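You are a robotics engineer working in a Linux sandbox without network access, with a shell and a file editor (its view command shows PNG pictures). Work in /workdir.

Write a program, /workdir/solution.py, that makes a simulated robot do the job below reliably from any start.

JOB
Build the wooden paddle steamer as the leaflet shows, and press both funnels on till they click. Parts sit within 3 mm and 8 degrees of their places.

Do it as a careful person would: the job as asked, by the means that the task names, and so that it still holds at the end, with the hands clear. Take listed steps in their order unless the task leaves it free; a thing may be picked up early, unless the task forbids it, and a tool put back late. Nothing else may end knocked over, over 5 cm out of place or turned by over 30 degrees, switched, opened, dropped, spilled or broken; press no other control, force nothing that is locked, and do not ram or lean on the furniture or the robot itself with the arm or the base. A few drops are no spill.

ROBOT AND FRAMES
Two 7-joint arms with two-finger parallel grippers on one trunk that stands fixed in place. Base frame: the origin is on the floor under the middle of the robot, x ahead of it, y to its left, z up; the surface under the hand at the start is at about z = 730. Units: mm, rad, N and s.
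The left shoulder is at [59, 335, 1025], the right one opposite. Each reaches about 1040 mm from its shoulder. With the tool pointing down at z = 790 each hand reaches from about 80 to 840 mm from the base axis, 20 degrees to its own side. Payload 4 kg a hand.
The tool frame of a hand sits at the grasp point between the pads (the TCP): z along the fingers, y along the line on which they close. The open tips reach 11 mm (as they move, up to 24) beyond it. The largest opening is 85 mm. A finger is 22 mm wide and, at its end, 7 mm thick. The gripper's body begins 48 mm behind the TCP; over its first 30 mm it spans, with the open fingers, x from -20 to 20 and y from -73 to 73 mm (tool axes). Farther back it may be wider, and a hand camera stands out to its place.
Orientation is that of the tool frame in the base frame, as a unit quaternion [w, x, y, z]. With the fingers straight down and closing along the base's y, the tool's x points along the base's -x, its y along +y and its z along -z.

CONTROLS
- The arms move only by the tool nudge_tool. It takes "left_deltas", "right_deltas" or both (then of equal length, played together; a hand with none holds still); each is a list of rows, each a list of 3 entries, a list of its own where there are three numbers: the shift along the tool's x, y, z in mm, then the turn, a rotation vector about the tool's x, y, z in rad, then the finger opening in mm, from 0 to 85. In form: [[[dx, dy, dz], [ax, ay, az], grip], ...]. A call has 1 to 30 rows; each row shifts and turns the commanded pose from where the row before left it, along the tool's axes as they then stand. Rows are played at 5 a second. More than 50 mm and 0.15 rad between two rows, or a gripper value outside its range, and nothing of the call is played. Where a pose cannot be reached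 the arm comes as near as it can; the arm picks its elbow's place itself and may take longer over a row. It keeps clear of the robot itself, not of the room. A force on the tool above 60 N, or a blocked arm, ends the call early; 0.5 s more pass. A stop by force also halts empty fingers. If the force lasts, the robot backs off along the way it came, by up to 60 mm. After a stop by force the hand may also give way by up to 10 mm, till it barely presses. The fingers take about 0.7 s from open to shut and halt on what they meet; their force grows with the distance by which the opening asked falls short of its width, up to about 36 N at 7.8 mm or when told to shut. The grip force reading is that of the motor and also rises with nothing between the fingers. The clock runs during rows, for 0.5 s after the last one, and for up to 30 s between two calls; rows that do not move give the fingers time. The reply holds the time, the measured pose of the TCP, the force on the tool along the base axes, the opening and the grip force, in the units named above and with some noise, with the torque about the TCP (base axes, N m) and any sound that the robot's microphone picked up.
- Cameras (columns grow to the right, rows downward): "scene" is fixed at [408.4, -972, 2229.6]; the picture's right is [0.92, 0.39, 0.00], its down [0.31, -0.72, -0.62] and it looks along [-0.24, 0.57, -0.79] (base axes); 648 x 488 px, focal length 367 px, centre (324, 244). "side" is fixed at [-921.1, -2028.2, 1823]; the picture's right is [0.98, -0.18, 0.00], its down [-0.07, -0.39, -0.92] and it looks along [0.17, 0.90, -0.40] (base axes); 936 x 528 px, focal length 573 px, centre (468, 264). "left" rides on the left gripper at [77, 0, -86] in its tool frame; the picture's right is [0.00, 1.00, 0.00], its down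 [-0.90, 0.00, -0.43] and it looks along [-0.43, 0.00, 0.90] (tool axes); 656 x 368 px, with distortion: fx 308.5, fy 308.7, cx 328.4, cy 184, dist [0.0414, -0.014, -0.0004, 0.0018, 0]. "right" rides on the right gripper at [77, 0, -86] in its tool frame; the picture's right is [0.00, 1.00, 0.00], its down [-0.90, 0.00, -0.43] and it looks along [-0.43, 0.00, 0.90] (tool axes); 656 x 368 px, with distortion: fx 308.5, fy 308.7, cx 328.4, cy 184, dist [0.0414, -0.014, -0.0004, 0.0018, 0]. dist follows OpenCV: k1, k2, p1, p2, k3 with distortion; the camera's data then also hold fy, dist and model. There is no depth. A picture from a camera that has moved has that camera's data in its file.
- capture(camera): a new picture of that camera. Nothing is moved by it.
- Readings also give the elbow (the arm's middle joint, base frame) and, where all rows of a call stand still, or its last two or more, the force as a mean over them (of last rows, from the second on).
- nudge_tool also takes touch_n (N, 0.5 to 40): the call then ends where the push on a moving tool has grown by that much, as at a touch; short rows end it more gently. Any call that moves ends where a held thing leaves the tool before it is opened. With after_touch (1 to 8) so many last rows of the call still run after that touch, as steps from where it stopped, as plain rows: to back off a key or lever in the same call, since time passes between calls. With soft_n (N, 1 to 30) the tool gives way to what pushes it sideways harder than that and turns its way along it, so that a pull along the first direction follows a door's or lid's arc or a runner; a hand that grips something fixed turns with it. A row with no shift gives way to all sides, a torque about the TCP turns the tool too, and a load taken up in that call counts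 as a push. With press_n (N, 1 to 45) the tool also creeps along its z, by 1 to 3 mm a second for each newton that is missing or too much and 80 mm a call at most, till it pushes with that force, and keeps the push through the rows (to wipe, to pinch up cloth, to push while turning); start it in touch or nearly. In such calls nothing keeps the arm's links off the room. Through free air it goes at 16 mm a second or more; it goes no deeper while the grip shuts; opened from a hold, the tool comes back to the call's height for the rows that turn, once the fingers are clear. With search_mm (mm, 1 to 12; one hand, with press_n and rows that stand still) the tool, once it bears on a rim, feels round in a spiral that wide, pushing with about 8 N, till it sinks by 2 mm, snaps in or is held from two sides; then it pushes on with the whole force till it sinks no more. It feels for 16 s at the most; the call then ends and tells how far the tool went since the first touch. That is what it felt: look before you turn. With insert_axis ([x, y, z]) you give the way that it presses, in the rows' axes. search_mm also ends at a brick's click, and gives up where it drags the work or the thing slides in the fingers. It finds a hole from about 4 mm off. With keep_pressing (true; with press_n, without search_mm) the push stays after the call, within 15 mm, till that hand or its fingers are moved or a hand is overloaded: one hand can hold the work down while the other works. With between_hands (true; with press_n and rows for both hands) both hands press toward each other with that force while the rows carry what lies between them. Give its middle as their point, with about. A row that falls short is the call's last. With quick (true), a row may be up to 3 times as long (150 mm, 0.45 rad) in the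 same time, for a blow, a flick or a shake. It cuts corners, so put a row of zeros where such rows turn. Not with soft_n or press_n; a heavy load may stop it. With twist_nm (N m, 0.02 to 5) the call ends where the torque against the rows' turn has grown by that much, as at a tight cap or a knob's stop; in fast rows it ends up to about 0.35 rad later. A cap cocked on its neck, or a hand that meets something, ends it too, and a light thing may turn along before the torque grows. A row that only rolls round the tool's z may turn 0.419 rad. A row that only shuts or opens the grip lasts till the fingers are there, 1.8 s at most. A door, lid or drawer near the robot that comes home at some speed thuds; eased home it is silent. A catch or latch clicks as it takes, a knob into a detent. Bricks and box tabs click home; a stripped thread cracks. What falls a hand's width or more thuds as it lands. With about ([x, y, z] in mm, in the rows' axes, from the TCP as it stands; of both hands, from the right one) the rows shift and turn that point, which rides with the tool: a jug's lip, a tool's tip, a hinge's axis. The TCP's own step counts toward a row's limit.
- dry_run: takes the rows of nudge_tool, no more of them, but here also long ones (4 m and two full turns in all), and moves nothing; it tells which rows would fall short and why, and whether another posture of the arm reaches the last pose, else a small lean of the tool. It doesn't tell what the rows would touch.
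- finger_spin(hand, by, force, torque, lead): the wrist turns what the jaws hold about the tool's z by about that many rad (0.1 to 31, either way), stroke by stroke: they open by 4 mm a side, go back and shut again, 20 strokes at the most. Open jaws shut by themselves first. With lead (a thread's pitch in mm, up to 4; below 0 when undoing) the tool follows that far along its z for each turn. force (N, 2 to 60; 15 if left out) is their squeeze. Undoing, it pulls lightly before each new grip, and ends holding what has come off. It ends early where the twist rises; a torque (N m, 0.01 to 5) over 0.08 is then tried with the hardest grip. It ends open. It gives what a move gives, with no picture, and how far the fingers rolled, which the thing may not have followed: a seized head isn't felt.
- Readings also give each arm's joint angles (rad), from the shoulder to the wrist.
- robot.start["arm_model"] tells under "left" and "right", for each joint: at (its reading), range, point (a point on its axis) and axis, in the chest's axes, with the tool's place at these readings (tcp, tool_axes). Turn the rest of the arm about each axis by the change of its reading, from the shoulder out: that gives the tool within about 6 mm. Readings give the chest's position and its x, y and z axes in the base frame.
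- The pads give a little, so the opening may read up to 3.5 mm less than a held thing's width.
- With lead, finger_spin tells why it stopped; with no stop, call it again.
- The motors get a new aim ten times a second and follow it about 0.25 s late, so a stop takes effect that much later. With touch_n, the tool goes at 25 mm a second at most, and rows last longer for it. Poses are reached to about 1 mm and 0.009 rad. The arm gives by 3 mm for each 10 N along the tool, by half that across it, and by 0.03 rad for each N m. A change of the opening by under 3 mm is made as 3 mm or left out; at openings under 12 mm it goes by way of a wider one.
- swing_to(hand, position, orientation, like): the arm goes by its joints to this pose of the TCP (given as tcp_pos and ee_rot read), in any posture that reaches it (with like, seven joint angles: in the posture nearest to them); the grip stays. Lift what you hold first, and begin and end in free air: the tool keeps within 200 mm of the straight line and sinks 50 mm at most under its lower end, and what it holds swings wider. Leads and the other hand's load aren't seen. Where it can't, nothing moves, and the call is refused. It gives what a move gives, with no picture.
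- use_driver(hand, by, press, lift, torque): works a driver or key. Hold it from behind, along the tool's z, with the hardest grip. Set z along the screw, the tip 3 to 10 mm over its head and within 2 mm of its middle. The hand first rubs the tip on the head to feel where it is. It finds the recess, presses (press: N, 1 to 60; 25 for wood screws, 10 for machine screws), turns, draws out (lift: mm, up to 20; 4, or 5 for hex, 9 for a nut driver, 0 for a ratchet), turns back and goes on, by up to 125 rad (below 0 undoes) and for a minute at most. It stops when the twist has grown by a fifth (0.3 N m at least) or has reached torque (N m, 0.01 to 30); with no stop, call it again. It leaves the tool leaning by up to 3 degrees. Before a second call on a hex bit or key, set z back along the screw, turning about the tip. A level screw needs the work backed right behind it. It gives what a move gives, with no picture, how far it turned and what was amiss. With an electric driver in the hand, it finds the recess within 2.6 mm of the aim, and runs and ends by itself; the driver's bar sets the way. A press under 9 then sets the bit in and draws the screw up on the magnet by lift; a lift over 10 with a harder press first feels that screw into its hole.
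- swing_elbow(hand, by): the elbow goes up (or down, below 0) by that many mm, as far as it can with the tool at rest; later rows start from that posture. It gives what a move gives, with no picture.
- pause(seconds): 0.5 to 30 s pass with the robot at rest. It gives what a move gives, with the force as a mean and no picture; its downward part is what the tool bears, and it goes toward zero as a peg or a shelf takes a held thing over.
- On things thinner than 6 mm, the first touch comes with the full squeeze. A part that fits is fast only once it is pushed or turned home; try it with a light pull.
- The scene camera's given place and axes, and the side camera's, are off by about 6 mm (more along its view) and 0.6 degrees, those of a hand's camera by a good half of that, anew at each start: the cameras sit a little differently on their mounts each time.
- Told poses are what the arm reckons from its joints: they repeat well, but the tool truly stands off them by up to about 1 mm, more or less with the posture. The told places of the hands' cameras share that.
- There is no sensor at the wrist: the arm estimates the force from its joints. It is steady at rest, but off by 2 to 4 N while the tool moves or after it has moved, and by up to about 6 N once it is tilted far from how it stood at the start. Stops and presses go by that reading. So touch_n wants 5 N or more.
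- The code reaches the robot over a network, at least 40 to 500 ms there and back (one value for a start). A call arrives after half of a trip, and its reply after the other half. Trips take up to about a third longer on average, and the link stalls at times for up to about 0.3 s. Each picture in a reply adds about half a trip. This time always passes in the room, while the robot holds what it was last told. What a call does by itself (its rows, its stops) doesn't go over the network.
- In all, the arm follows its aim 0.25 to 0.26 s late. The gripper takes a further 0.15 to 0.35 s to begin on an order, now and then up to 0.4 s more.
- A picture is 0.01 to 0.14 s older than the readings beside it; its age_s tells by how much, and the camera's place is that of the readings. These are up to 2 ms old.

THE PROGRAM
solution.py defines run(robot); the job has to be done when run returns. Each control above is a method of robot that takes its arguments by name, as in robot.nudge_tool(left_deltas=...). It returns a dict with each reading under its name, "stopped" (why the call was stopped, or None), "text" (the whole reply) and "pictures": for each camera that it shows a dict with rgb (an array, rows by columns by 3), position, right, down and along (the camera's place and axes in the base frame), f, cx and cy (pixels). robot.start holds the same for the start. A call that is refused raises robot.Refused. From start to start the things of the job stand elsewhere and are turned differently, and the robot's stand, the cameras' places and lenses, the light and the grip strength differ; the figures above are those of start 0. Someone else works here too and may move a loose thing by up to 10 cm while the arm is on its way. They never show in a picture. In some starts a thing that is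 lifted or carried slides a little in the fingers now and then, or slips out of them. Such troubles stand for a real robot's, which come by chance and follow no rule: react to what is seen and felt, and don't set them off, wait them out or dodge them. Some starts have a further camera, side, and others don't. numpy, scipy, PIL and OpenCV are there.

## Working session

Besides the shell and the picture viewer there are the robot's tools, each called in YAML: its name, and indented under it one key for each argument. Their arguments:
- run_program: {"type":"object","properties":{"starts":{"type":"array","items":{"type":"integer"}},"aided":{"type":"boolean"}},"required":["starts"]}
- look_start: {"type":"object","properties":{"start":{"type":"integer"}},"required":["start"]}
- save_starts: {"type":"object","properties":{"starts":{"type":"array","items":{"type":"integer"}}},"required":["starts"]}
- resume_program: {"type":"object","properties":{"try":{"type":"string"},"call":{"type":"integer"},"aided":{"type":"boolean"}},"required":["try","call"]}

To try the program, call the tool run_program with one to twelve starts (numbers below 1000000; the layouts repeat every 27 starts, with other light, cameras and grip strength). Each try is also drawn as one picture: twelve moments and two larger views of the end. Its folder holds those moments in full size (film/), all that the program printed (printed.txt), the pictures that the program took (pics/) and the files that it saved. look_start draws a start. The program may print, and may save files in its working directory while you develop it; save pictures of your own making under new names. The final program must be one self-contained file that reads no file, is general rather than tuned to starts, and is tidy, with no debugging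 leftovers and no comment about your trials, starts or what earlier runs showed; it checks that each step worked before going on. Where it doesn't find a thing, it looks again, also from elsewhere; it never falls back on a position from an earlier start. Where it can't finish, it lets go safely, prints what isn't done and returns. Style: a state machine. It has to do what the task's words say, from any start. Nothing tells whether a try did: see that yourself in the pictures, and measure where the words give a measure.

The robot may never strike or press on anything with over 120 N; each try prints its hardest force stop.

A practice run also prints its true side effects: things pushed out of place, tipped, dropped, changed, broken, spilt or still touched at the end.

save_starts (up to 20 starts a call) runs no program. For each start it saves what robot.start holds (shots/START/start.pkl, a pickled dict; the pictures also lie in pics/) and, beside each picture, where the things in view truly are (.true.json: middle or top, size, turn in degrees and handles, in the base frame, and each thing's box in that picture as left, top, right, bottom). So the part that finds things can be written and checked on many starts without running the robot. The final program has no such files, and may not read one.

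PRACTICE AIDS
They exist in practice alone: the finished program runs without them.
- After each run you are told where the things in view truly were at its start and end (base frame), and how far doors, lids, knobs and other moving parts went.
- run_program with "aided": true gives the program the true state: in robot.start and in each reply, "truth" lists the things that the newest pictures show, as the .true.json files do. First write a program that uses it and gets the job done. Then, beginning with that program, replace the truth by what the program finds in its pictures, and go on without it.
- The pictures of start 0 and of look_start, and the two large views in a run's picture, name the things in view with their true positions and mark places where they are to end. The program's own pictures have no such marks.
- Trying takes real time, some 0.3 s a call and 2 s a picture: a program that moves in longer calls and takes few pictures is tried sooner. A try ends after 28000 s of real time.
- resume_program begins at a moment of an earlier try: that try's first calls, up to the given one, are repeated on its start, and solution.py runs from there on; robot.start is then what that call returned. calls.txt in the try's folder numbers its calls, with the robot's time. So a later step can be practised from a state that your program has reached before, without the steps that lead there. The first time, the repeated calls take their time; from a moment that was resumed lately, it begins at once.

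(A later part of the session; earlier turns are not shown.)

```bash
cd /workdir && cat src/d_plan.py && cat src/e_arm.py
```

```text
# ---------------------------------------------------------------- reach, room and grips

WRIST_TO_TCP = 309.5
STRETCH = 729.0
SPIN_RANGE = np.radians(150)
FINGERS_DOWN = np.diag([1.0, -1.0, -1.0])
LIFT_OFF = 16.0
HOVER = 7.0
RETREAT = 25.0


def attitude(spin, lean=(0, 0, 0)):
    """Tool axes: fingers down with the camera toward the bearing spin, then leant by a rotation vector."""
    return rot(lean) @ rot(EZ * spin) @ FINGERS_DOWN


def spin_and_lean(R):
    lean = unit(np.cross(-EZ, R[:, 2])) * angle(-EZ, R[:, 2])
    return yaw_of(rot(-lean) @ R), lean


def bearing(arm, T):
    """Of the wrist, seen from the shoulder."""
    x, y, _ = T[:3, 3] - WRIST_TO_TCP * T[:3, 2] - arm.shoulder
    return np.arctan2(y, x)


def spin_of(arm, T):
    """The spin at a pose, counted the way that the arm's last joint can turn to it."""
    return bearing(arm, T) + wrapped(spin_and_lean(T[:3, :3])[0] - bearing(arm, T))


def strain(arm, poses, rise):
    """A price for working at each of these poses and up to rise above it; infinite where out of reach."""
    fingers = poses[:, :3, 2]
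    wrist = poses[:, :3, 3] - WRIST_TO_TCP * fingers - arm.shoulder
    stretch = np.maximum(np.linalg.norm(wrist, axis=1), np.linalg.norm(wrist + rise * EZ, axis=1))
    outward = unit(wrist * (1, 1, 0))
    sides = poses[:, :3, 0] - fingers * poses[:, 2:3, 0] / (poses[:, 2:3, 2] - 1)
    spin = abs(wrapped(np.arctan2(sides[:, 1], sides[:, 0]) - np.arctan2(wrist[:, 1], wrist[:, 0])))
    kink = np.arccos(np.clip((stretch ** 2 + 314.4 ** 2 - 420.8 ** 2) / (2 * stretch * 314.4), -1, 1))
    dip = kink - np.arcsin(np.clip(wrist[:, 2] / stretch, -1, 1))
    forearm = outward * np.cos(dip)[:, None] - EZ * np.sin(dip)[:, None]
    bend = np.arccos(np.clip((forearm * fingers).sum(1), -1, 1))
    price = (np.maximum(stretch - 705, 0) / 18) ** 2 + np.maximum(spin - 1.7, 0) + 4 * np.maximum(0.6 - bend, 0)
    lean = np.arccos(np.clip(-fingers[:, 2], -1, 1))
    price += (np.maximum(lean - 0.85, 0) / 0.3) ** 2
    return np.where((stretch < STRETCH) & (spin < SPIN_RANGE) & (bend > 0.25) & (bend < 1.95) & (lean < 1.45), price, np.inf)


def within_reach(arm, T):
    """The pose, with the hand leant about its TCP as far as the arm's length demands."""
    ray = T[:3, 3] - arm.shoulder
    far = np.linalg.norm(ray)
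    most = np.arccos(np.clip((far ** 2 + WRIST_TO_TCP ** 2 - STRETCH ** 2) / (2 * far * WRIST_TO_TCP), -1, 1))
    excess = max(angle(T[:3, 2], ray) - most, 0)
    return twisted(T, np.r_[0, 0, 0, excess * unit(np.cross(T[:3, 2], ray))])


class Terrain:
    """The height of all that stands on a square of the table, grown sideways by some margins."""

    def __init__(self, things, middle, half, cell, margins):
        self.corner, self.cell, self.count = np.asarray(middle[:2]) - half, cell, int(2 * half / cell)
        self.margins = np.array(margins, np.float32)
        height = np.full((self.count, self.count), TABLE, np.float32)
        for shape, pose in things:
            P = apply(pose, shape.surface)
            P = P[(abs(P[:, :2] - middle[:2]) < half).all(1)]
            np.maximum.at(height, self.cells(P), P[:, 2])
        height = cv2.morphologyEx(height, cv2.MORPH_CLOSE, np.ones((3, 3)))
        sizes = [2 * round(margin / cell) + 1 for margin in margins]
        self.layers = np.dstack([cv2.dilate(height, cv2.getStructuringElement(cv2.MORPH_ELLIPSE, (n, n))) for n in sizes])

    def cells(self, P):
        return tuple(np.clip((P[..., i] - self.corner[i]) / self.cell, 0, self.count - 1).astype(int) for i in (0, 1))

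    def gaps(self, P):
        """How high the points stand over the terrain, for each margin."""
        return P[..., 2:] - self.layers[self.cells(P)]

    def room(self, P):
        """How many of the margins a cloud of points keeps; its lowest points may come close to the ground."""
        slack = 1.2 + 0.25 * (P[..., 2:] - P[..., 2:].min(-2, keepdims=True))
        return (self.gaps(P) >= np.minimum(self.margins, slack)).all(-2).sum(-1)


def underside(P, cell=2.5):
    """The lowest of the points over each small square."""
    P = P[np.argsort(P[:, 2])]
    key = np.round(P[:, :2] / cell).astype(int) @ (1, 4096)
    return P[np.unique(key, return_index=True)[1]]


def settled(shape, pose, terrain):
    """The pose that a shape takes when it is let down onto the terrain and tips till it rests."""
    for _ in range(4):
        P, centre = underside(apply(pose, shape.surface), 4.0), apply(pose, shape.mass_centre)
        x, y, _ = (P - centre).T
        rise, *tip = linprog((1, 0, 0), -np.c_[np.ones(len(P)), y, -x], terrain.gaps(P)[:, 0],
                             bounds=[(None, None), (-0.15, 0.15), (-0.15, 0.15)]).x
        pose = twisted(pose, np.r_[0, 0, rise, tip, 0], centre)
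    return pose


def route(arm, start, goal, terrain, body, margin):
    """Poses from start to goal that keep the points of body (tool frame) over the terrain and stay low."""
    (spin, lean), (_, lean_to) = spin_and_lean(start[:3, :3]), spin_and_lean(goal[:3, :3])
    spin = arm.spin + wrapped(spin - arm.spin) if start is arm.pose else spin_of(arm, start)
    turn = spin_of(arm, goal) - spin
    way = goal[:3, 3] - start[:3, 3]
    count = 2 + int(max(np.linalg.norm(way) / 15, abs(turn) / 0.1, np.linalg.norm(lean_to - lean) / 0.06))
    line = [frame(start[:3, 3] + t * way, attitude(spin + t * turn, lean + t * (lean_to - lean)))
            for t in np.linspace(0, 1, count)]
    level = np.array([T[2, 3] for T in line])

    def raised(T, height):
        return within_reach(arm, shifted(T, EZ * (height - T[2, 3])))

    for _ in range(3):
        level = level + [max(0, margin - terrain.gaps(apply(raised(T, z), body)).min()) for T, z in zip(line, level)]
        level = np.minimum(np.maximum.accumulate(level), np.maximum.accumulate(level[::-1])[::-1])
    level = np.max([level, np.r_[level[1:], 0], np.r_[0, level[:-1]]], axis=0)
    up = [raised(start, z) for z in np.arange(start[2, 3], level[0], 20)[1:]]
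    down = [raised(goal, z) for z in np.arange(goal[2, 3], level[-1], 20)[::-1]]
    return up + [raised(T, z) for T, z in zip(line, level)] + down


def up_of(pose):
    """The vertical in a thing's own frame, rounded."""
    return (0, 0, 1) if pose[2, 2] > UPRIGHT else tuple(pose[2, :3].round(2))


class Grip:
    """One way to hold a part: the tool's pose in the part's frame, the width held and a price."""

    def __init__(self, tool, width, price):
        self.tool, self.width, self.price = tool, width, price
        corners = product((-PAD_WIDTH / 2, PAD_WIDTH / 2), (-width / 2 - 4, width / 2 + 4), [tip_reach(width)], [1])
        self.tips, self.undersides = np.array(list(corners)) @ tool.T, {}

    def hand(self, opening, up):
        """The points of the hand that may meet something, in the part's frame, whose axis up is vertical."""
        if (opening, up) not in self.undersides:
            points = underside(apply(frame(R=levelling(up)) @ self.tool, hand_shape(opening).surface))
            self.undersides[opening, up] = (points @ levelling(up)).astype(np.float32)
        return self.undersides[opening, up]


@lru_cache(maxsize=None)
def grips(kind, up):
    """Ways to hold a part that rests with this axis up, so that the pads bear well on it
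    and the rest of the hand keeps off it."""
    found, upright = [], up[2] == 1
    body = kind.shape.surface[::1 + len(kind.shape.surface) // 1500]
    pitches = np.radians(np.arange(-48, 49, 8) if upright else np.arange(-64, 65, 8))
    for (across, width, points), side, pitch in product(kind.patches, (1, -1), pitches):
        if abs(across @ up) > (0.1 if len(kind.patches) > 2 else 0.6) or side < 0 and upright and kind.fold != 1:
            continue
        along = unit(np.cross(across, up))
        rise = np.cross(along, across)
        fingers = rot(side * across * pitch) @ -rise
        R = np.column_stack([np.cross(side * across, fingers), side * across, fingers])
        spans, heights = points @ along, points @ rise
        ground = 0 if upright else (body[abs(body @ along - spans.mean()) < np.ptp(spans) / 2 + 10] @ rise).min()
        ground += 1.8 + (width / 2 + 7) * abs(across @ up)
        offsets = np.linspace(spans.min(), spans.max(), 7)
        if np.ptp(spans) <= 12:
            offsets = spans.mean() - np.unique([0, 7 * (not upright) * fingers @ along])
        levels = np.maximum(heights.max() - np.array([34, 27, 21, 17, 13, 10]), max(heights.min() - 10, ground))
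        for offset, level in product(offsets, np.unique(levels)):
            tip = (offset + 8 * fingers @ along) * along + (level + 11 * abs(np.sin(pitch))) * rise
            local = (points - tip) @ R
            inset = np.min([PAD_WIDTH / 2 - abs(local[:, 0]), -local[:, 2], PAD_LENGTH + local[:, 2]], axis=0)
            borne = points[inset >= 0]
            tool = frame(tip - tip_reach(width) * fingers, R)
            if len(borne) < 6 or hand_shape(width).holds(apply(inv(tool), body), 1.0).any():
                continue
            spread, overlap = np.sqrt(borne.var(0).sum()), heights.max() - level
            off_centre = abs((borne.mean(0) - kind.shape.mass_centre) @ along)
            price = (pitch / 0.5) ** 2 + (6 / spread) ** 2 + (off_centre / 16) ** 2 + (5 / overlap) ** 2
            found.append(Grip(tool, width, price + (3 / (inset.max() + 0.1)) ** 2))
    return found


ROOM_MARGINS = (1.5, 3, 5, 8)
ROOM_PRICES = np.array([np.inf, 5, 1.8, 0.6, 0])


class Site:
    """Where a part is taken or put down: poses of it that differ by turns about the vertical, and what stands round.
    gaps are the openings to choose from, on each side of the part, with their prices.
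    failed lists the arms and tool poses with which something has gone wrong."""

    def __init__(self, kind, poses, around, gaps, failed):
        self.poses, self.gaps, self.failed, self.up = np.array(poses), gaps, failed, up_of(poses[0])
        shape, middle = kind.shape, apply(poses[0], kind.shape.middle)
        self.terrain = Terrain(around, middle, 340, 1.0, ROOM_MARGINS)
        self.sunk = max(0, -self.terrain.gaps(apply(poses[0], shape.surface))[:, 0].min())
        gap = self.terrain.gaps(apply(poses[0], shape.corners[shape.corners[:, 2] >= 0]))[:, 0].min()
        self.snug = np.array([shifted(pose, -EZ * gap * (abs(gap) < 3)) for pose in poses])
        self.own = Terrain([(shape, shifted(self.snug[0], 200 * EZ))], middle, 150, 1.0, (1,))
        self.own.layers -= 200

    def strains(self, arms, grip):
        """Each arm's price for a grip at each pose, as far as reach and the finger tips go."""
        clear = (self.terrain.gaps(grip.tips @ self.snug[:, :3].transpose(0, 2, 1))[..., 0] > 1).all(1)
        if not clear.any():
            return np.full((len(arms), len(clear)), np.inf)
        tools = self.snug @ grip.tool
        prices = np.where(clear, [strain(arm, tools, self.sunk + LIFT_OFF) for arm in arms], np.inf)
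        for arm, T in self.failed:
            near = np.linalg.norm(tools[:, :3, 3] - T[:3, 3], axis=1) < 30
            prices[arms.index(arm)] += 3 * (near & ((tools[:, :3, :3] * T[:3, :3]).sum((1, 2)) > 2.95))
        return prices

    def prices(self, grip, strains, retreat=0.0):
        """The same with a price for the room that the whole hand has, and the best opening at each pose.
        The hand comes and goes straight up and down, after drawing back along its fingers by retreat."""
        rooms = np.full((len(self.gaps), len(self.poses)), np.inf)
        openings = np.minimum(grip.width + 2 * np.array(list(self.gaps)), FULL_OPENING).round().astype(int)

        def room(terrain, opening, k, back=0.0):
            R, p = self.snug[k, :3, :3].astype(np.float32), self.snug[k, None, :3, 3].astype(np.float32)
            return terrain.room((grip.hand(opening, self.up) - np.float32(back * grip.tool[:3, 2])) @ R.transpose(0, 2, 1) + p)

        k = np.flatnonzero(np.isfinite(strains).any(0))
        shut = room(self.terrain, grip.width, k)
        k, shut = k[shut > 0], shut[shut > 0]
        for i, (opening, extra) in enumerate(zip(openings, self.gaps.values())):
            if len(k) and room(self.own, opening, [0], retreat)[0]:
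                rooms[i, k] = ROOM_PRICES[np.minimum(shut, room(self.terrain, opening, k))] + extra
        return strains + rooms.min(0), openings[rooms.argmin(0)]


TAKING, PUTTING = {8: 0, 4.5: 0.8}, {5: 0, 2.5: 0.5}


class Plan:
    """Which arm moves a part from start to goal, with which grip and which openings at the two ends."""

    def __init__(self, price, arm, grip, start, opening, lift, goal, release):
        self.price, self.arm, self.grip = price, arm, grip
        self.start, self.opening, self.lift = start, opening, lift
        self.goal, self.release = goal, release


def plans(arms, kind, source, target):
    """For each arm and each pose at the source, the best way to move a part to the target; the best first."""
    found = {}
    for grip in sorted((grip for up in {source.up, target.up} for grip in grips(kind, up)), key=lambda grip: grip.price):
        bound = min((plan.price + 1 for plan in found.values()), default=np.inf)
        if grip.price > bound:
            break
        taking, putting = source.strains(arms, grip), target.strains(arms, grip)
        if grip.price + (taking.min(1) + putting.min(1)).min() >= bound:
            continue
        taking, openings = source.prices(grip, taking)
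        if grip.price + (taking.min(1) + putting.min(1)).min() >= bound:
            continue
        putting, releases = target.prices(grip, putting, RETREAT)
        bearings = [np.arctan2(*(site.poses @ grip.tool)[:, 1::-1, 1].T) for site in (source, target)]
        totals = grip.price + taking[..., None] + putting[:, None] + 0.3 * abs(wrapped(bearings[0][:, None] - bearings[1]))
        for a, i in zip(*np.nonzero(np.isfinite(totals).any(2))):
            j = totals[a, i].argmin()
            if (a, i) not in found or totals[a, i, j] < found[a, i].price:
                found[a, i] = Plan(totals[a, i, j], arms[a], grip, source.poses[i], openings[i], source.sunk + LIFT_OFF,
                                   target.poses[j], releases[j])
    return sorted(found.values(), key=lambda plan: plan.price)


# ---------------------------------------------------------------- one arm

class Trouble(Exception):
    """A step did not work out."""


class Arm:
    """An arm with its gripper and camera, moved by poses in the base frame."""

    def __init__(self, robot, name, side):
        self.robot, self.name, self.side = robot, name, side
        start = robot.start
        self.shoulder = start["chest position"] + start["arm_model"][name]["point"][1] @ np.array(start["chest axes"])
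        self.clicked = False
        self.read(start)
        self.opening = min(self.width, FULL_OPENING)
        self.told_mount = self.mount = inv(self.pose) @ camera_frame(start["pictures"][name])
        self.board_tint = np.array([-0.22, 0.25, 2.1])

    def read(self, reply):
        w, x, y, z = reply[self.name + "_ee_rot"]
        self.pose = frame(reply[self.name + "_tcp_pos"], Rotation.from_quat([x, y, z, w]).as_matrix())
        self.width = max(reply[self.name + "_grip_width"], 0.0)
        self.force = np.array(reply[self.name + "_wrist_force"])
        self.clicked |= any(sound in str(reply.get("heard")) for sound in ("snap", "click"))
        self.holding = self.width > 4 and reply[self.name + "_grasp_force"] > 8
        wound = bearing(self, self.pose) - self.side * reply[self.name + "_joint angles"][6]
        self.spin = wound + wrapped(spin_and_lean(self.pose[:3, :3])[0] - wound)

    def look(self):
        return View(self.robot.capture(camera=self.name)["pictures"][self.name], self)

    def rows(self, poses, step, turn, slack=1.5):
        """Rows for a path, as few as keep within slack of it."""
        rows, here, skipped = [], self.pose, []
        for pose, following in zip(poses, list(poses[1:]) + [None]):
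            skipped.append(pose[:3, 3] - here[:3, 3])
            if following is not None:
                distance, rotation = apart(here, following)
                off = np.linalg.norm(np.cross(skipped, unit(following[:3, 3] - here[:3, 3])), axis=1).max()
                if distance <= step and rotation <= turn and off <= slack:
                    continue
            distance, rotation = apart(here, pose)
            count = int(np.ceil(max(distance / step, rotation / turn, 1e-6)))
            spin = rotvec(here[:3, :3].T @ pose[:3, :3]) / count
            for i in range(count):
                shift = (here[:3, :3] @ rot(i * spin)).T @ skipped[-1] / count
                rows.append([shift.tolist(), spin.tolist(), float(self.opening)])
            here, skipped = pose, []
        return rows

    def reaches(self, poses):
        """Whether a dry run finds all of a path in reach."""
        rows = self.rows(poses, 200, 0.7, slack=8)
        if len(rows) > 30:
            rows = self.rows(poses, 400, 1.2, slack=30)[:30]
        text = self.robot.dry_run(**{self.name + "_deltas": rows})["text"]
        if "fall short" in text: note("dry run:", text[:300])  #D
        return "fall short" not in text

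    def play(self, rows, **options):
        """Play rows till they are done or something stops them; returns the last reply."""
        for first in range(0, len(rows), 30):
            loaded = self.holding and self.opening == 0
            reply = self.robot.nudge_tool(**{self.name + "_deltas": rows[first:first + 30]}, **options)
            self.read(reply)
            if loaded and not self.holding:
                raise Trouble("the part slipped out of the fingers")
            if reply["stopped"]:
                break
        return reply

    def move(self, *poses, step=45.0):
        reply = self.play(self.rows(poses, step, 0.145))
        if reply["stopped"]:
            raise Trouble(f"the {self.name} arm was {reply['stopped']}")

    def rise(self, height, step=20.0):
        self.move(*[within_reach(self, shifted(self.pose, EZ * z)) for z in np.linspace(0, height, 6)[1:]], step=step)

    def feel(self, *poses, step, force):
        """Move slowly; returns whether a touch ended the move."""
        return bool(self.play(self.rows(poses, step, 0.03), touch_n=force)["stopped"])

    def stand(self, count=1, **options):
        return self.play([[[0, 0, 0], [0, 0, 0], float(self.opening)]] * count, **options)

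    def open_to(self, opening):
        self.opening = float(np.clip(opening, 0, FULL_OPENING))
        self.stand()

    def push_down(self, force, count=5, **options):
        reply = self.stand(count, press_n=force, insert_axis=(-self.pose[2, :3]).tolist(), **options)
        note("push", force, options, (reply["stopped"] or "")[32:70], self.force, round(self.pose[2, 3], 1))  #D

    def as_told(self, view, T):
        """A pose for the tool, found in the picture just taken, in terms of the arm's own readings."""
        return self.pose @ inv(view.tool) @ T
```

```bash
cd /workdir && cat src/e_scene.py && cat src/b_models.py
```

```text
# ---------------------------------------------------------------- what stands where

# How far a pose may be off: shifts along and turns about the base axes.
SLIGHT = (1.5, 1.5, 0.7, 0.002, 0.002, 0.008)
STANDING = (4, 4, 0.7, 0.004, 0.004, 0.08)
LEANING = (4, 4, 3, 0.08, 0.08, 0.08)
FOUND, GONE = 0.27, 0.17

# What to look for, the easiest first, and how many there are.
KIT = {SALOON: 1, WHEELHOUSE: 1, FUNNEL: 2, PADDLE_BOX: 2, CAPSTAN: 1, LIFEBOAT: 1, SUN_DECK: 1, HOLDER: 1, MAST: 1,
       FLAGSTAFF: 1}


class Thing:
    """One thing on the table. seat is its pose in the hull's frame, once it is in its place."""

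    def __init__(self, kind, pose=None):
        self.kind, self.pose, self.spread = kind, pose, STANDING
        self.seat, self.clicked, self.presses = None, False, 0

    @property
    def item(self):
        return self.kind.shape, self.pose

    @property
    def middle(self):
        return apply(self.pose, self.kind.shape.middle)

    def like_poses(self):
        """Its poses that look the same: all if its axis stands, else the one with its x axis most upward."""
        poses = self.pose @ self.kind.turns
        if abs(self.pose[2, 2]) > UPRIGHT:
            return poses
        if not self.kind.fold:
            return [self.pose @ yawed(np.arctan2(self.pose[2, 1], self.pose[2, 0]))]
        return [max(poses, key=lambda pose: pose[2, 0])]


class Scene:
    """The things on the table, as the pictures showed them."""

    def __init__(self):
        self.things, self.ghosts = [], []
        self.board = self.hull = None

    def of(self, kind):
        return [thing for thing in self.things if thing.kind is kind]

    def loose(self, kind):
        return [thing for thing in self.of(kind) if thing.seat is None]

    def seated(self):
        return [thing for thing in self.things if thing.seat is not None]

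    def missing(self):
        return [kind for kind, count in KIT.items() if len(self.of(kind)) < count]

    def open_steps(self):
        """The leaflet's steps that are not done, each with its empty places."""
        steps = [[(kind, frame(seat)) for kind, seat in step
                  if not any(np.allclose(seat, thing.seat[:3, 3], atol=1) for thing in self.seated())] for step in STEPS]
        return [step for step in steps if step]

    def items(self, *without):
        return [thing.item for thing in self.things if thing not in without]

    def screens(self, thing, pose):
        """What may hide a thing at this pose; the hull takes its parts along."""
        riders = self.seated() if thing is self.hull else []
        return self.items(thing, self.board, *riders) + [(rider.kind.shape, pose @ rider.seat) for rider in riders]

    def move(self, thing, pose):
        thing.pose = pose
        if thing not in self.things:
            self.things.append(thing)
        if thing is self.hull:
            for rider in self.seated():
                rider.pose = pose @ rider.seat

    def forget(self, thing):
        self.things.remove(thing)
        self.ghosts.append(thing)

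    def note_seat(self, part):
        """Count a part as in its place if its pose says so."""
        kind = part.kind
        for seat in (seat for step in self.open_steps() for other, seat in step if other is kind):
            turn = yaw_of(inv(self.hull.pose @ seat) @ part.pose)
            seat = seat @ yawed(np.round(turn * kind.fold / (2 * np.pi)) * 2 * np.pi / kind.fold if kind.fold else turn)
            off = inv(self.hull.pose @ seat) @ part.pose
            note("   seat", kind.name, show(off))  #D
            if np.hypot(*off[:2, 3]) < 3 and abs(off[2, 3]) < 3.5 and off[2, 2] > UPRIGHT and abs(yaw_of(off)) < 0.08:
                part.seat, part.pose = seat, self.hull.pose @ seat

    # ---- following what is known

    def rate(self, thing, pose, views):
        """How well the pictures bear a pose out, near ones counting more, and the most that one of them shows."""
        shape, screens = thing.kind.shape, self.screens(thing, pose)
        poses = [fit(shape, pose, [view], screens, SLIGHT, (3, 2))[0] if len(views) > 1 else pose for view in views]
        scores, shares = np.array([agreement(shape, T, view, screens) for T, view in zip(poses, views)]).T
        weights = shares / [np.sum((view.camera[:3, 3] - pose[:3, 3]) ** 2) for view in views]
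        return scores @ weights / (weights.sum() + 1e-12), shares.max()

    def tried(self, thing, start, views, spread, reaches=(6, 4, 3, 2, 2)):
        """Fit a thing from a pose on; returns its rating and the pose."""
        pose = fit(thing.kind.shape, start, views, self.screens(thing, start), spread, reaches)[0]
        if thing.kind is FLAGSTAFF and pose[2, 2] > 0.98:
            pose = aim_flag(pose, views, self.screens(thing, pose))
        return *self.rate(thing, pose, views), pose

    def check(self, thing, views, spread=None):
        """Fit a thing anew, near where it was. Returns whether it may still be there."""
        spread = thing.spread if spread is None else spread
        score, share, pose = self.tried(thing, thing.pose, views, spread)
        if share < 0.03:
            return True
        if score < 0.45:
            shifts = shifts_in_picture(views[0], 1.5 * spread[0], 1)
            other = max((self.tried(thing, shifted(thing.pose, shift * (1, 1, 0)), views, spread) for shift in shifts),
                        key=lambda entry: entry[0])
            if other[0] > 1.2 * score:
                score, share, pose = other
        note("   check", thing.kind.name, round(score, 2), round(share, 2), show(inv(thing.pose) @ pose))  #D
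        if score > GONE:
            self.move(thing, pose)
        return score > GONE or share < (0.12 if thing is self.hull else 0.4)

    def review(self, views):
        """Fit anew what the pictures show of the loose things, and forget those that are gone."""
        if not self.check(self.hull, views):
            self.search(self.hull, views, (self.hull.pose, 160, 160))
        for thing in [thing for kind in KIT for thing in self.loose(kind)]:
            if not self.check(thing, views):
                self.forget(thing)

    # ---- finding what is not

    def find_board(self, views):
        """The blue oblong on the table; its y axis points away from the robot."""
        top = TABLE + BOARD_THICKNESS
        found = []
        for view in views:
            blue = ((likeness(view.tints, 0) > 0.6) & view.valid).astype(np.uint8)
            _, labels, stats, _ = cv2.connectedComponentsWithStats(cv2.morphologyEx(blue, cv2.MORPH_OPEN, np.ones((3, 3))))
            if len(stats) > 1 and stats[1:, 4].max() > 0.02 * blue.size:
                v, u = np.nonzero(labels == 1 + stats[1:, 4].argmax())
                rays = np.c_[(np.c_[u, v] - view.centre) / view.focal, np.ones(len(u))] @ view.camera[:3, :3].T
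                found.append((view.camera[:3, 3] + rays * (top - view.camera[2, 3]) / rays[:, 2:])[:, :2])
        if found:
            middle, sides, turn = cv2.minAreaRect(np.vstack(found).astype(np.float32))
            note("board", np.round(middle), np.round(sides), round(turn))  #D
            if abs(np.sort(sides)[::-1] - np.ptp(BOARD.shape.corners, axis=0)[:2]).max() < 40:
                pose = planar(*middle, top, np.radians((turn + 90 * (sides[1] > sides[0])) % 180 - 180))
                self.board = Thing(BOARD)
                self.move(self.board, fit(BOARD.shape, pose, views, [], (15, 15, 0.5, 0.002, 0.002, 0.03), (8, 5, 3, 2))[0])

    def candidates(self, thing, views, area, attitude, on=(), swing=np.pi):
        """Rated poses of a thing that rests in this attitude within an area (pose, half length, half width),
        on the table, the board or the things named by on, turned from the area's axes by no more than swing."""
        kind, shape, (middle, *halves) = thing.kind, thing.kind.shape, area
        step = 3.0 if kind.peg else np.clip(shape.radius / 9, 4, 16)
        x, y = np.meshgrid(*(np.arange(-half, half + 0.1, step) for half in halves))
        spots = apply(middle, np.c_[x.ravel(), y.ravel(), np.zeros(x.size)])
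        ground = Terrain([base.item for base in (self.board, *on)], middle[:3, 3], np.hypot(*halves) + 10, 3.0, (0,))
        spots[:, 2] -= ground.gaps(spots)[:, 0] + kind.peg * (attitude[2, 2] > UPRIGHT)
        fold = kind.fold if abs(attitude[2, 2]) > UPRIGHT else 1
        count = 2 * int(np.ceil(swing * shape.radius / (1.3 * step * max(fold, 1))))
        yaws = np.linspace(-swing / fold, swing / fold, count, endpoint=False) if fold else [0]
        turns = [rot(EZ * (yaw_of(middle) + yaw)) @ attitude for yaw in yaws]
        taken = self.items(thing, self.board, *on, *self.seated() * (thing is self.hull))
        spread = (step, step, 1.0, 0.004, 0.004, step / shape.radius)
        for view in views:
            poses = guesses(view, shape, turns, spots, step, taken, 4)
            if poses and fold == 1 and swing == np.pi:
                poses.append(twisted(poses[0], np.r_[0, 0, 0, np.pi * EZ], apply(poses[0], shape.middle)))
            for pose in poses:
                reach = max(4, 1.2 * step * view.focal[0] / np.linalg.norm(apply(pose, shape.middle) - view.camera[:3, 3]))
                reaches = np.maximum(reach * np.array([1, 0.7, 0.4, 0.25, 0, 0]), 2)
                yield self.tried(thing, pose, [view], spread, reaches)

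    def search(self, thing, views, area, tumbled=False, swing=np.pi):
        """Look for a thing within an area. If tumbled, it may also lie or lean anyhow, or hang on its pins.
        Returns whether it was found."""
        kind, shape = thing.kind, thing.kind.shape
        supports = [other for other in self.things if other.kind in (HULL, SALOON, SUN_DECK, HOLDER)] * tumbled
        if kind.peg:
            ways = [((holder.pose, 42, 6), np.eye(3), [holder]) for holder in self.of(HOLDER)]
        else:
            ways = [(area, np.eye(3), supports)]
        ways += [(area, attitude, supports) for attitude in kind.attitudes if tumbled and attitude[2, 2] < UPRIGHT]

        def merit(score, share, pose):
            doubts = sum(ghost.kind is kind and np.linalg.norm(ghost.middle - apply(pose, shape.middle)) < 8
                         and angle(ghost.pose[:3, 2], pose[:3, 2]) < 0.3 for ghost in self.ghosts)
            return score * min(1, share / 0.7) * 0.75 ** doubts * (1 if pose[2, 2] > UPRIGHT else 0.88)

        starts = []
        for way in ways:
            best = []
            for *_, pose in sorted(self.candidates(thing, views, *way, swing), key=lambda entry: -merit(*entry)):
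                if len(best) < 4 and not any(np.less(apart(pose, other), (5, 0.15)).all() for other in best):
                    best.append(pose)
            starts += best
        rated = [(self.tried(thing, pose, views, STANDING), STANDING) for pose in starts]
        if tumbled:
            ground = Terrain(self.items(), area[0][:3, 3], np.hypot(*area[1:]) + 100, 2.0, (0,))
            rated.sort(key=lambda entry: -merit(*entry[0]))
            starts = [start for (*_, pose), _ in rated[:5] for start in (pose, settled(shape, pose, ground))]
            starts += [shifted(self.hull.pose @ seat, EZ * z) for step in self.open_steps()[:1] for other, seat in step
                       if other is kind for z in np.arange(0, kind.depth + 4, 5)]
            rated += [(self.tried(thing, pose, views, LEANING, (8, 6, 4, 3, 2, 2)), LEANING) for pose in starts]
        merits = [merit(*entry) * (1 if spread is STANDING else 0.85) for entry, spread in rated]
        note("search", kind.name, np.sort(merits)[::-1][:7])  #D
        if max(merits, default=0) < FOUND:
            return False
        (*_, pose), thing.spread = rated[np.argmax(merits)]
        note("   found", show(pose), "up", pose[2, :3], "leaning" * (thing.spread is LEANING))  #D
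        self.move(thing, pose)
        return True

    def find_parts(self, views, area, tumbled=False):
        """Look for all that is missing."""
        for kind in self.missing():
            while kind in self.missing() and self.search(Thing(kind), views, area, tumbled and kind is not HOLDER):
                continue

    def free_spots(self, part):
        """A few spots on and before the board, far from each other and from all but this part."""
        radius, (length, width) = part.kind.shape.radius, BOARD.shape.corners.max(0)[:2]
        grid = np.array(list(product(np.arange(-length, length, 20), np.arange(-width - 100, width, 20), [0])))
        inside = np.minimum(length - abs(grid[:, 0]), width - abs(grid[:, 1]))
        spots = apply(self.board.pose, grid) - np.outer(inside < 0, BOARD_THICKNESS * EZ)
        others = np.vstack([apply(pose, shape.surface[::10]) for shape, pose in self.items(part, self.board)])
        room = KDTree(others[:, :2]).query(spots[:, :2])[0] - radius
        merit = np.minimum(room, 70) + 25 * (inside > 0) - 0.05 * np.linalg.norm(spots - part.middle, axis=1)
        merit[(room < 15) | (abs(inside) < radius + 5)] = -np.inf
        found = []
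        while len(found) < 4 and np.isfinite(merit.max()):
            found.append(spots[merit.argmax()])
            merit[np.linalg.norm(spots - found[-1], axis=1) < 130] = -np.inf
        return found


# ---------------------------------------------------------------- the hand and the kit

TABLE = 730.0
BOARD_THICKNESS = 9.0
DECK = 52.0
HOLDER_HEIGHT = 22.0
PAD_LENGTH, PAD_WIDTH = 36.5, 22.0
FULL_OPENING = 85


def tip_reach(opening):
    """How far the finger tips stand beyond the TCP; the linkage swings them forward as they shut."""
    return np.sqrt(57.5 ** 2 - (opening / 2 - 5.7) ** 2) - 33.4


@lru_cache(maxsize=None)
def hand_shape(opening):
    """The gripper, its camera and the wrist in the tool frame, at a whole number of millimetres."""
    half, tip = opening / 2, tip_reach(opening)
    crank = np.radians(-7 + 46 * (1 - opening / FULL_OPENING))
    knuckle = np.array([30.6 + 31.7 * np.cos(crank), -83.5 + 31.7 * np.sin(crank)])
    joint, heel = np.array([half + 7.5, tip - 43.5]), np.array([half + 25.5, tip - 50.5])
    shape = Shape(1.5, grain=4.0, skin=-1.2)

    def plate(side, thickness, outline):
        outline = np.asarray(outline, float)
        outline = outline[ConvexHull(outline).vertices] * (side, 1)
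        shape.loft([np.c_[np.full(len(outline), x), outline] for x in (-thickness, thickness)], "black", edges=False)

    def link(*ends):
        return np.vstack([circle(r, *end, n=8) for end, r in ends])

    for side in (-1, 1):
        plate(side, 11, oblong(half, half + 7, tip - PAD_LENGTH, tip))
        plate(side, 8, oblong(half + 7, half + 13, tip - 40, tip - 6))
        plate(side, 15, link((joint, 7), (heel, 6.5)))
        plate(side, 14, link((heel, 6.5), (knuckle, 8)))
        plate(side, 14, link((joint, 6), ((13.2, -77.5), 7)))
        plate(side, 20, link((0.6 * joint + 0.4 * np.array([13.2, -77.5]), 6), ((13.2, -77.5), 7)))
        plate(side, 8, link(((30.6, -83.5), 8), (knuckle, 8)))
        strip = oblong(side * (half + 1.3), side * (half + 6.6), tip - 36.0, tip - 2.2)
        shape.mark(np.c_[np.full(4, 11.0), strip], EX, "white")
    plate(1, 15, [(-20, -48), (20, -48), (42, -80), (38, -100), (-38, -100), (-42, -80)])
    shape.turned([(38, -98), (38, -140)], "black", n=12, edges=False)
    shape.turned([(42, -140), (46, -240), (46, -355)], "white", n=12, edges=False)
    shape.prism(oblong(-57, -30, -19, 19), -117, -78, "black", edges=False)
    shape.prism(oblong(33, 83, -48, 48), -160, -137, "white", edges=False)
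    shape.done()
    in_sight = list(shape.solids)
    shape.prism(oblong(60, 100, -17, 17), -113, -80, "black", edges=False)
    shape.solids = in_sight
    return shape


def hull_shape():
    shape = Shape(3.0)
    deck = mirrored([(-200.2, 12.4), (-196.3, 22.2), (-186.5, 31.1), (-168.1, 38.3), (-137.8, 41.3), (87.2, 41.3),
                     (120, 37.3), (155.3, 27.2), (182.2, 14.3), (200.2, 2.4)])
    shape.prism(oblong(-205, 205, -60, 60), 0, 10, "brown", edges=False)
    shape.loft([at(deck * (0.94, 0.8), 10), at(deck, DECK)], "black", edges=False)
    shape.mark(at(deck, DECK), EZ, "deck")

    def pin(x, y, radius, height):
        profile = [(radius, DECK), (radius, DECK + height - 1.7), (radius - 1.2, DECK + height)]
        shape.turned(profile, "wood", x, y, n=12)

    for side in (-1, 1):
        sponson = np.array([(-61.7, 41.2), (61.7, 41.2), (43.4, 69.4), (-43.4, 69.4)]) * (1, side)
        shape.prism(sponson, DECK - 6, DECK, "black", edges=False).mark(at(sponson, DECK + 0.06), EZ, "black")
        for x in (-20, 20):
            pin(x, 58 * side, 3.0, 9)
    for x, radius, height in ((-139, 2.9, 9), (-111, 2.9, 9), (-58, 3.85, 62), (-16, 3.85, 62), (160, 2.9, 11.5)):
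        pin(x, 0, radius, height)
    shape.loft([at(square(h, 52), DECK + z) for h, z in ((4, 0), (4, 54.2), (2.8, 56))], "wood")
    for x in (-180, 120):
        shape.mark(at(circle(2.85, x, 0, 12), DECK + 0.06), EZ, "black")
    return shape.done()


def plank_shape(half_length, half_width, height, colour):
    """The saloon and the sun deck: square aft, rounded forward, with holes for the three posts."""
    nose = [(half_length - 18.7 * (1 - np.sin(t)), half_width * np.cos(t)) for t in np.linspace(0, 1.55, 9)]
    shape = Shape().prism(mirrored([(-half_length, half_width)] + nose), 0, height, colour)
    for z, normal in ((0, -EZ), (height, EZ)):
        for hole in (circle(3.95, -61, 0, 16), circle(3.95, -19, 0, 16), square(4.1, 49)):
            shape.mark(at(hole, z), normal, "black")
    return shape


def saloon_shape():
    shape = plank_shape(85.2, 25.2, 30, "white")
    for i, side in product(range(9), (-1, 1)):
        window = oblong(-75.2, -66.7, 12.9, 22.4) + (15.48 * i, 0)
        shape.mark(np.insert(window, 1, 25.2 * side, axis=1), side * EY, "black")
    return shape.done()


def funnel_shape():
    shape = Shape(2.0).turned([(13, z) for z in (0, 44, 50, 61.9)], ["yellow", "red", "black"], n=32)
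    return shape.mark(at(circle(4.2, n=12), 0), -EZ, "black").done()


def wheelhouse_shape():
    shape = Shape(2.0).prism(square(18.1), 0, 28.3, "white").prism(square(20), 28.3, 31.6, "green")
    for quarter, i in product(range(4), (-1, 0, 1)):
        R = rot(EZ * quarter * np.pi / 2)
        window = oblong(-3.1, 3.1, 13.2, 21.6) + (11.05 * i, 0)
        shape.mark(np.insert(window, 0, 18.1, axis=1) @ R.T, R @ EX, "black")
    return shape.mark(at(square(4.2), 0), -EZ, "black").done()


def paddle_box_shape():
    arc = np.linspace(0, np.pi, 13)
    arch = np.vstack([(37.8, 0), np.c_[37.8 * np.cos(arc), 5.9 + 32.1 * np.sin(arc)], (-37.8, 0)])
    shape = Shape(2.0).loft([np.insert(arch, 1, y, axis=1) for y in (-10.9, 10.9)], "black")
    for side in (-1, 1):
        ray = np.insert(oblong(-1.2, 1.2, 9.45, 29.4), 1, 11.35 * side, axis=1)
        for turn in np.arange(-4, 5) * np.pi / 10:
            shape.mark(ray @ rot(EY * turn).T * (1, 1, 0.91) + 5.45 * EZ, side * EY, "white")
        sun = np.maximum(circle(6.5, 0, 6.25, 14), (-7, 2))
        shape.mark(np.insert(sun, 1, 11.45 * side, axis=1), side * EY, "yellow")
    return shape.done()


def lifeboat_shape():
    half = [(0, 11.85), (9.3, 11.1), (17.1, 9.25), (23.3, 6.85), (27.9, 4.2), (30.8, 0.3)]
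    outline = mirrored([(-x, y) for x, y in half[:0:-1]] + half)
    shape = Shape(2.0).loft([at(outline * 0.952, 0), at(outline, 18)], "orange")
    for x in (-11.05, 11.05):
        shape.mark(at(oblong(x - 1.33, x + 1.33, -10.7, 10.7), 18.65), EZ, "white")
    return shape.done()


def capstan_shape():
    shape = Shape(1.5)
    for radius, z0, z1 in ((8.95, 0, 3), (6.8, 3, 17.5), (9, 17.5, 20.4)):
        shape.turned([(radius, z0), (radius, z1)], "green")
    return shape.mark(at(circle(3, n=12), 0), -EZ, "black").done()


def staff_shape(foot, head, height):
    """A pole on a collar, with a peg under it. The origin is where the collar bears on the deck."""
    shape = Shape(2.0, grain=1.5).turned([(1.9, -14), (2.8, -12.5), (2.8, 0)], "wood", n=12)
    return shape.turned([(6.9, 0), (6.9, 18)], "wood").turned([(foot, 18), (head, height)], "wood", n=12)


def mast_shape():
    return staff_shape(3.3, 2.8, 105).turned([(8.1, 63), (8.1, 76.5)], "white").done()


def with_flag(shape):
    return shape.loft([[(-2.2, y, 44.5), (-2.2, y, 60.2), (-24, y, 52.4)] for y in (-0.9, 0.9)], "red").done()


def leaflet_shape():
    """The leaflet on its stand; the origin is the middle of its lower edge, and it leans along y."""
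    face = np.array([(-211, 0, 3), (211, 0, 3), (211, 152, 266), (-211, 152, 266)], float)
    foot, normal = np.vstack([face[:2], face[1::-1] + 0.35 * (face[2] - face[1])]), unit((0, -263, 152))
    shape = Shape(6.0, grain=3.0).loft([face, face + (0, 5, -3)], [None], edges=False)
    shape.lines += [(foot[i - 1], foot[i], normal, normal, True) for i in range(3)]
    return shape.mark(foot, normal, "white", edges=False).done()


def patch(across, width, span, heights, within=np.inf):
    """Where the pads may bear: the axis they close along, the width there and points midway between them."""
    along = np.cross(across, EZ)
    grid = product(np.arange(-span, span + 0.1, 2.0), np.arange(heights[0], heights[1] + 0.1, 1.0))
    return across, width, np.array([u * along + z * EZ for u, z in grid if np.hypot(u, z) <= within])


class Kind:
    """A sort of thing: its shape, the number of turns about z that leave it alike (0 if round),
    where it may be gripped and how deep it goes onto its pins."""

    def __init__(self, name, shape, fold, patches=(), depth=0.0):
        self.name, self.shape, self.fold, self.patches, self.depth = name, shape, fold, patches, depth
        self.turns = np.array([yawed(a) for a in np.linspace(0, 2 * np.pi, fold or 24, endpoint=False)])
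        self.peg = -shape.corners[:, 2].min()

    @cached_property
    def attitudes(self):
        """The ways in which the thing can rest on a flat top, the most upright first."""
        planes, centre = ConvexHull(self.shape.corners).equations, self.shape.mass_centre
        heights = -(planes[:, :3] @ centre + planes[:, 3])
        feet = centre + heights[:, None] * planes[:, :3]
        steady = ((feet @ planes[:, :3].T + planes[:, 3]).max(1) < 0.05) & (heights < 2.6 * heights.min())
        ups = []
        for k in sorted(np.flatnonzero(steady), key=lambda k: (round(heights[k], 1), abs(planes[k, 1]))):
            up = -planes[k, :3]
            up = up if self.fold else np.array([np.hypot(up[0], up[1]), 0, up[2]])
            if all(angle(apply(turn, up), other) > 0.7 for turn in self.turns for other in ups):
                ups.append(up)
        return [levelling(up) for up in sorted(ups, key=lambda up: -up[2])]


HULL = Kind("hull", hull_shape(), 1)
BOARD = Kind("board", Shape(8.0, grain=2.0).prism(oblong(-380, 380, -162.5, 162.5), -BOARD_THICKNESS, 0, "blue").done(), 2)
LEAFLET_STAND = Kind("leaflet", leaflet_shape(), 1)
HOLDER = Kind("mast holder", Shape().prism(oblong(-52, 52, -21, 21), 0, HOLDER_HEIGHT, "wood").done(), 2)
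SALOON = Kind("saloon block", saloon_shape(), 1, [patch(EY, 50, 42, (1, 29))], 62)
SUN_DECK = Kind("sun deck", plank_shape(91, 28.1, 10, "teak").done(), 1, [patch(EY, 56, 42, (1, 10))], 32)
FUNNEL = Kind("funnel", funnel_shape(), 0, [patch(EY, 26, 0, (1, 61))], 22)
WHEELHOUSE = Kind("wheelhouse", wheelhouse_shape(), 4, [patch(EY, 40, 18, (29, 31)), patch(EY, 36, 16, (1, 26))], 16)
PADDLE_BOX = Kind("paddle box", paddle_box_shape(), 2, [patch(EY, 22, 22, (2, 37), 37), patch(EX, 76, 10, (1, 10))], 9)
LIFEBOAT = Kind("lifeboat", lifeboat_shape(), 2, [patch(EY, 24, 6, (6, 18)), patch(EX, 61, 0, (8, 18))], 9)
CAPSTAN = Kind("capstan", capstan_shape(), 0, [patch(EY, 18, 0, (1, 20))], 11.5)
MAST = Kind("mast", mast_shape(), 0, [patch(EY, 16, 0, (63, 77)), patch(EY, 14, 0, (1, 18))], 14)
FLAGSTAFF = Kind("flagstaff", with_flag(staff_shape(2.2, 2, 62.2)), 1,
                 [patch(rot(EZ * a) @ EY, 14, 0, (1, 18)) for a in np.radians(np.arange(-80, 91, 10))], 14)
FLAG = with_flag(Shape(1.0))

# The leaflet's steps 2 to 8: what goes where, in the hull's frame (x to the bow, z up from the board).
STEPS = [
    [(SALOON, (3, 0, DECK))],
    [(SUN_DECK, (3, 0, DECK + 30))],
    [(FUNNEL, (-58, 0, DECK + 40)), (FUNNEL, (-16, 0, DECK + 40))],
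    [(WHEELHOUSE, (52, 0, DECK + 40))],
    [(PADDLE_BOX, (0, 58, DECK)), (PADDLE_BOX, (0, -58, DECK))],
    [(CAPSTAN, (160, 0, DECK)), (LIFEBOAT, (-125, 0, DECK))],
    [(MAST, (120, 0, DECK)), (FLAGSTAFF, (-180, 0, DECK))],
]
```

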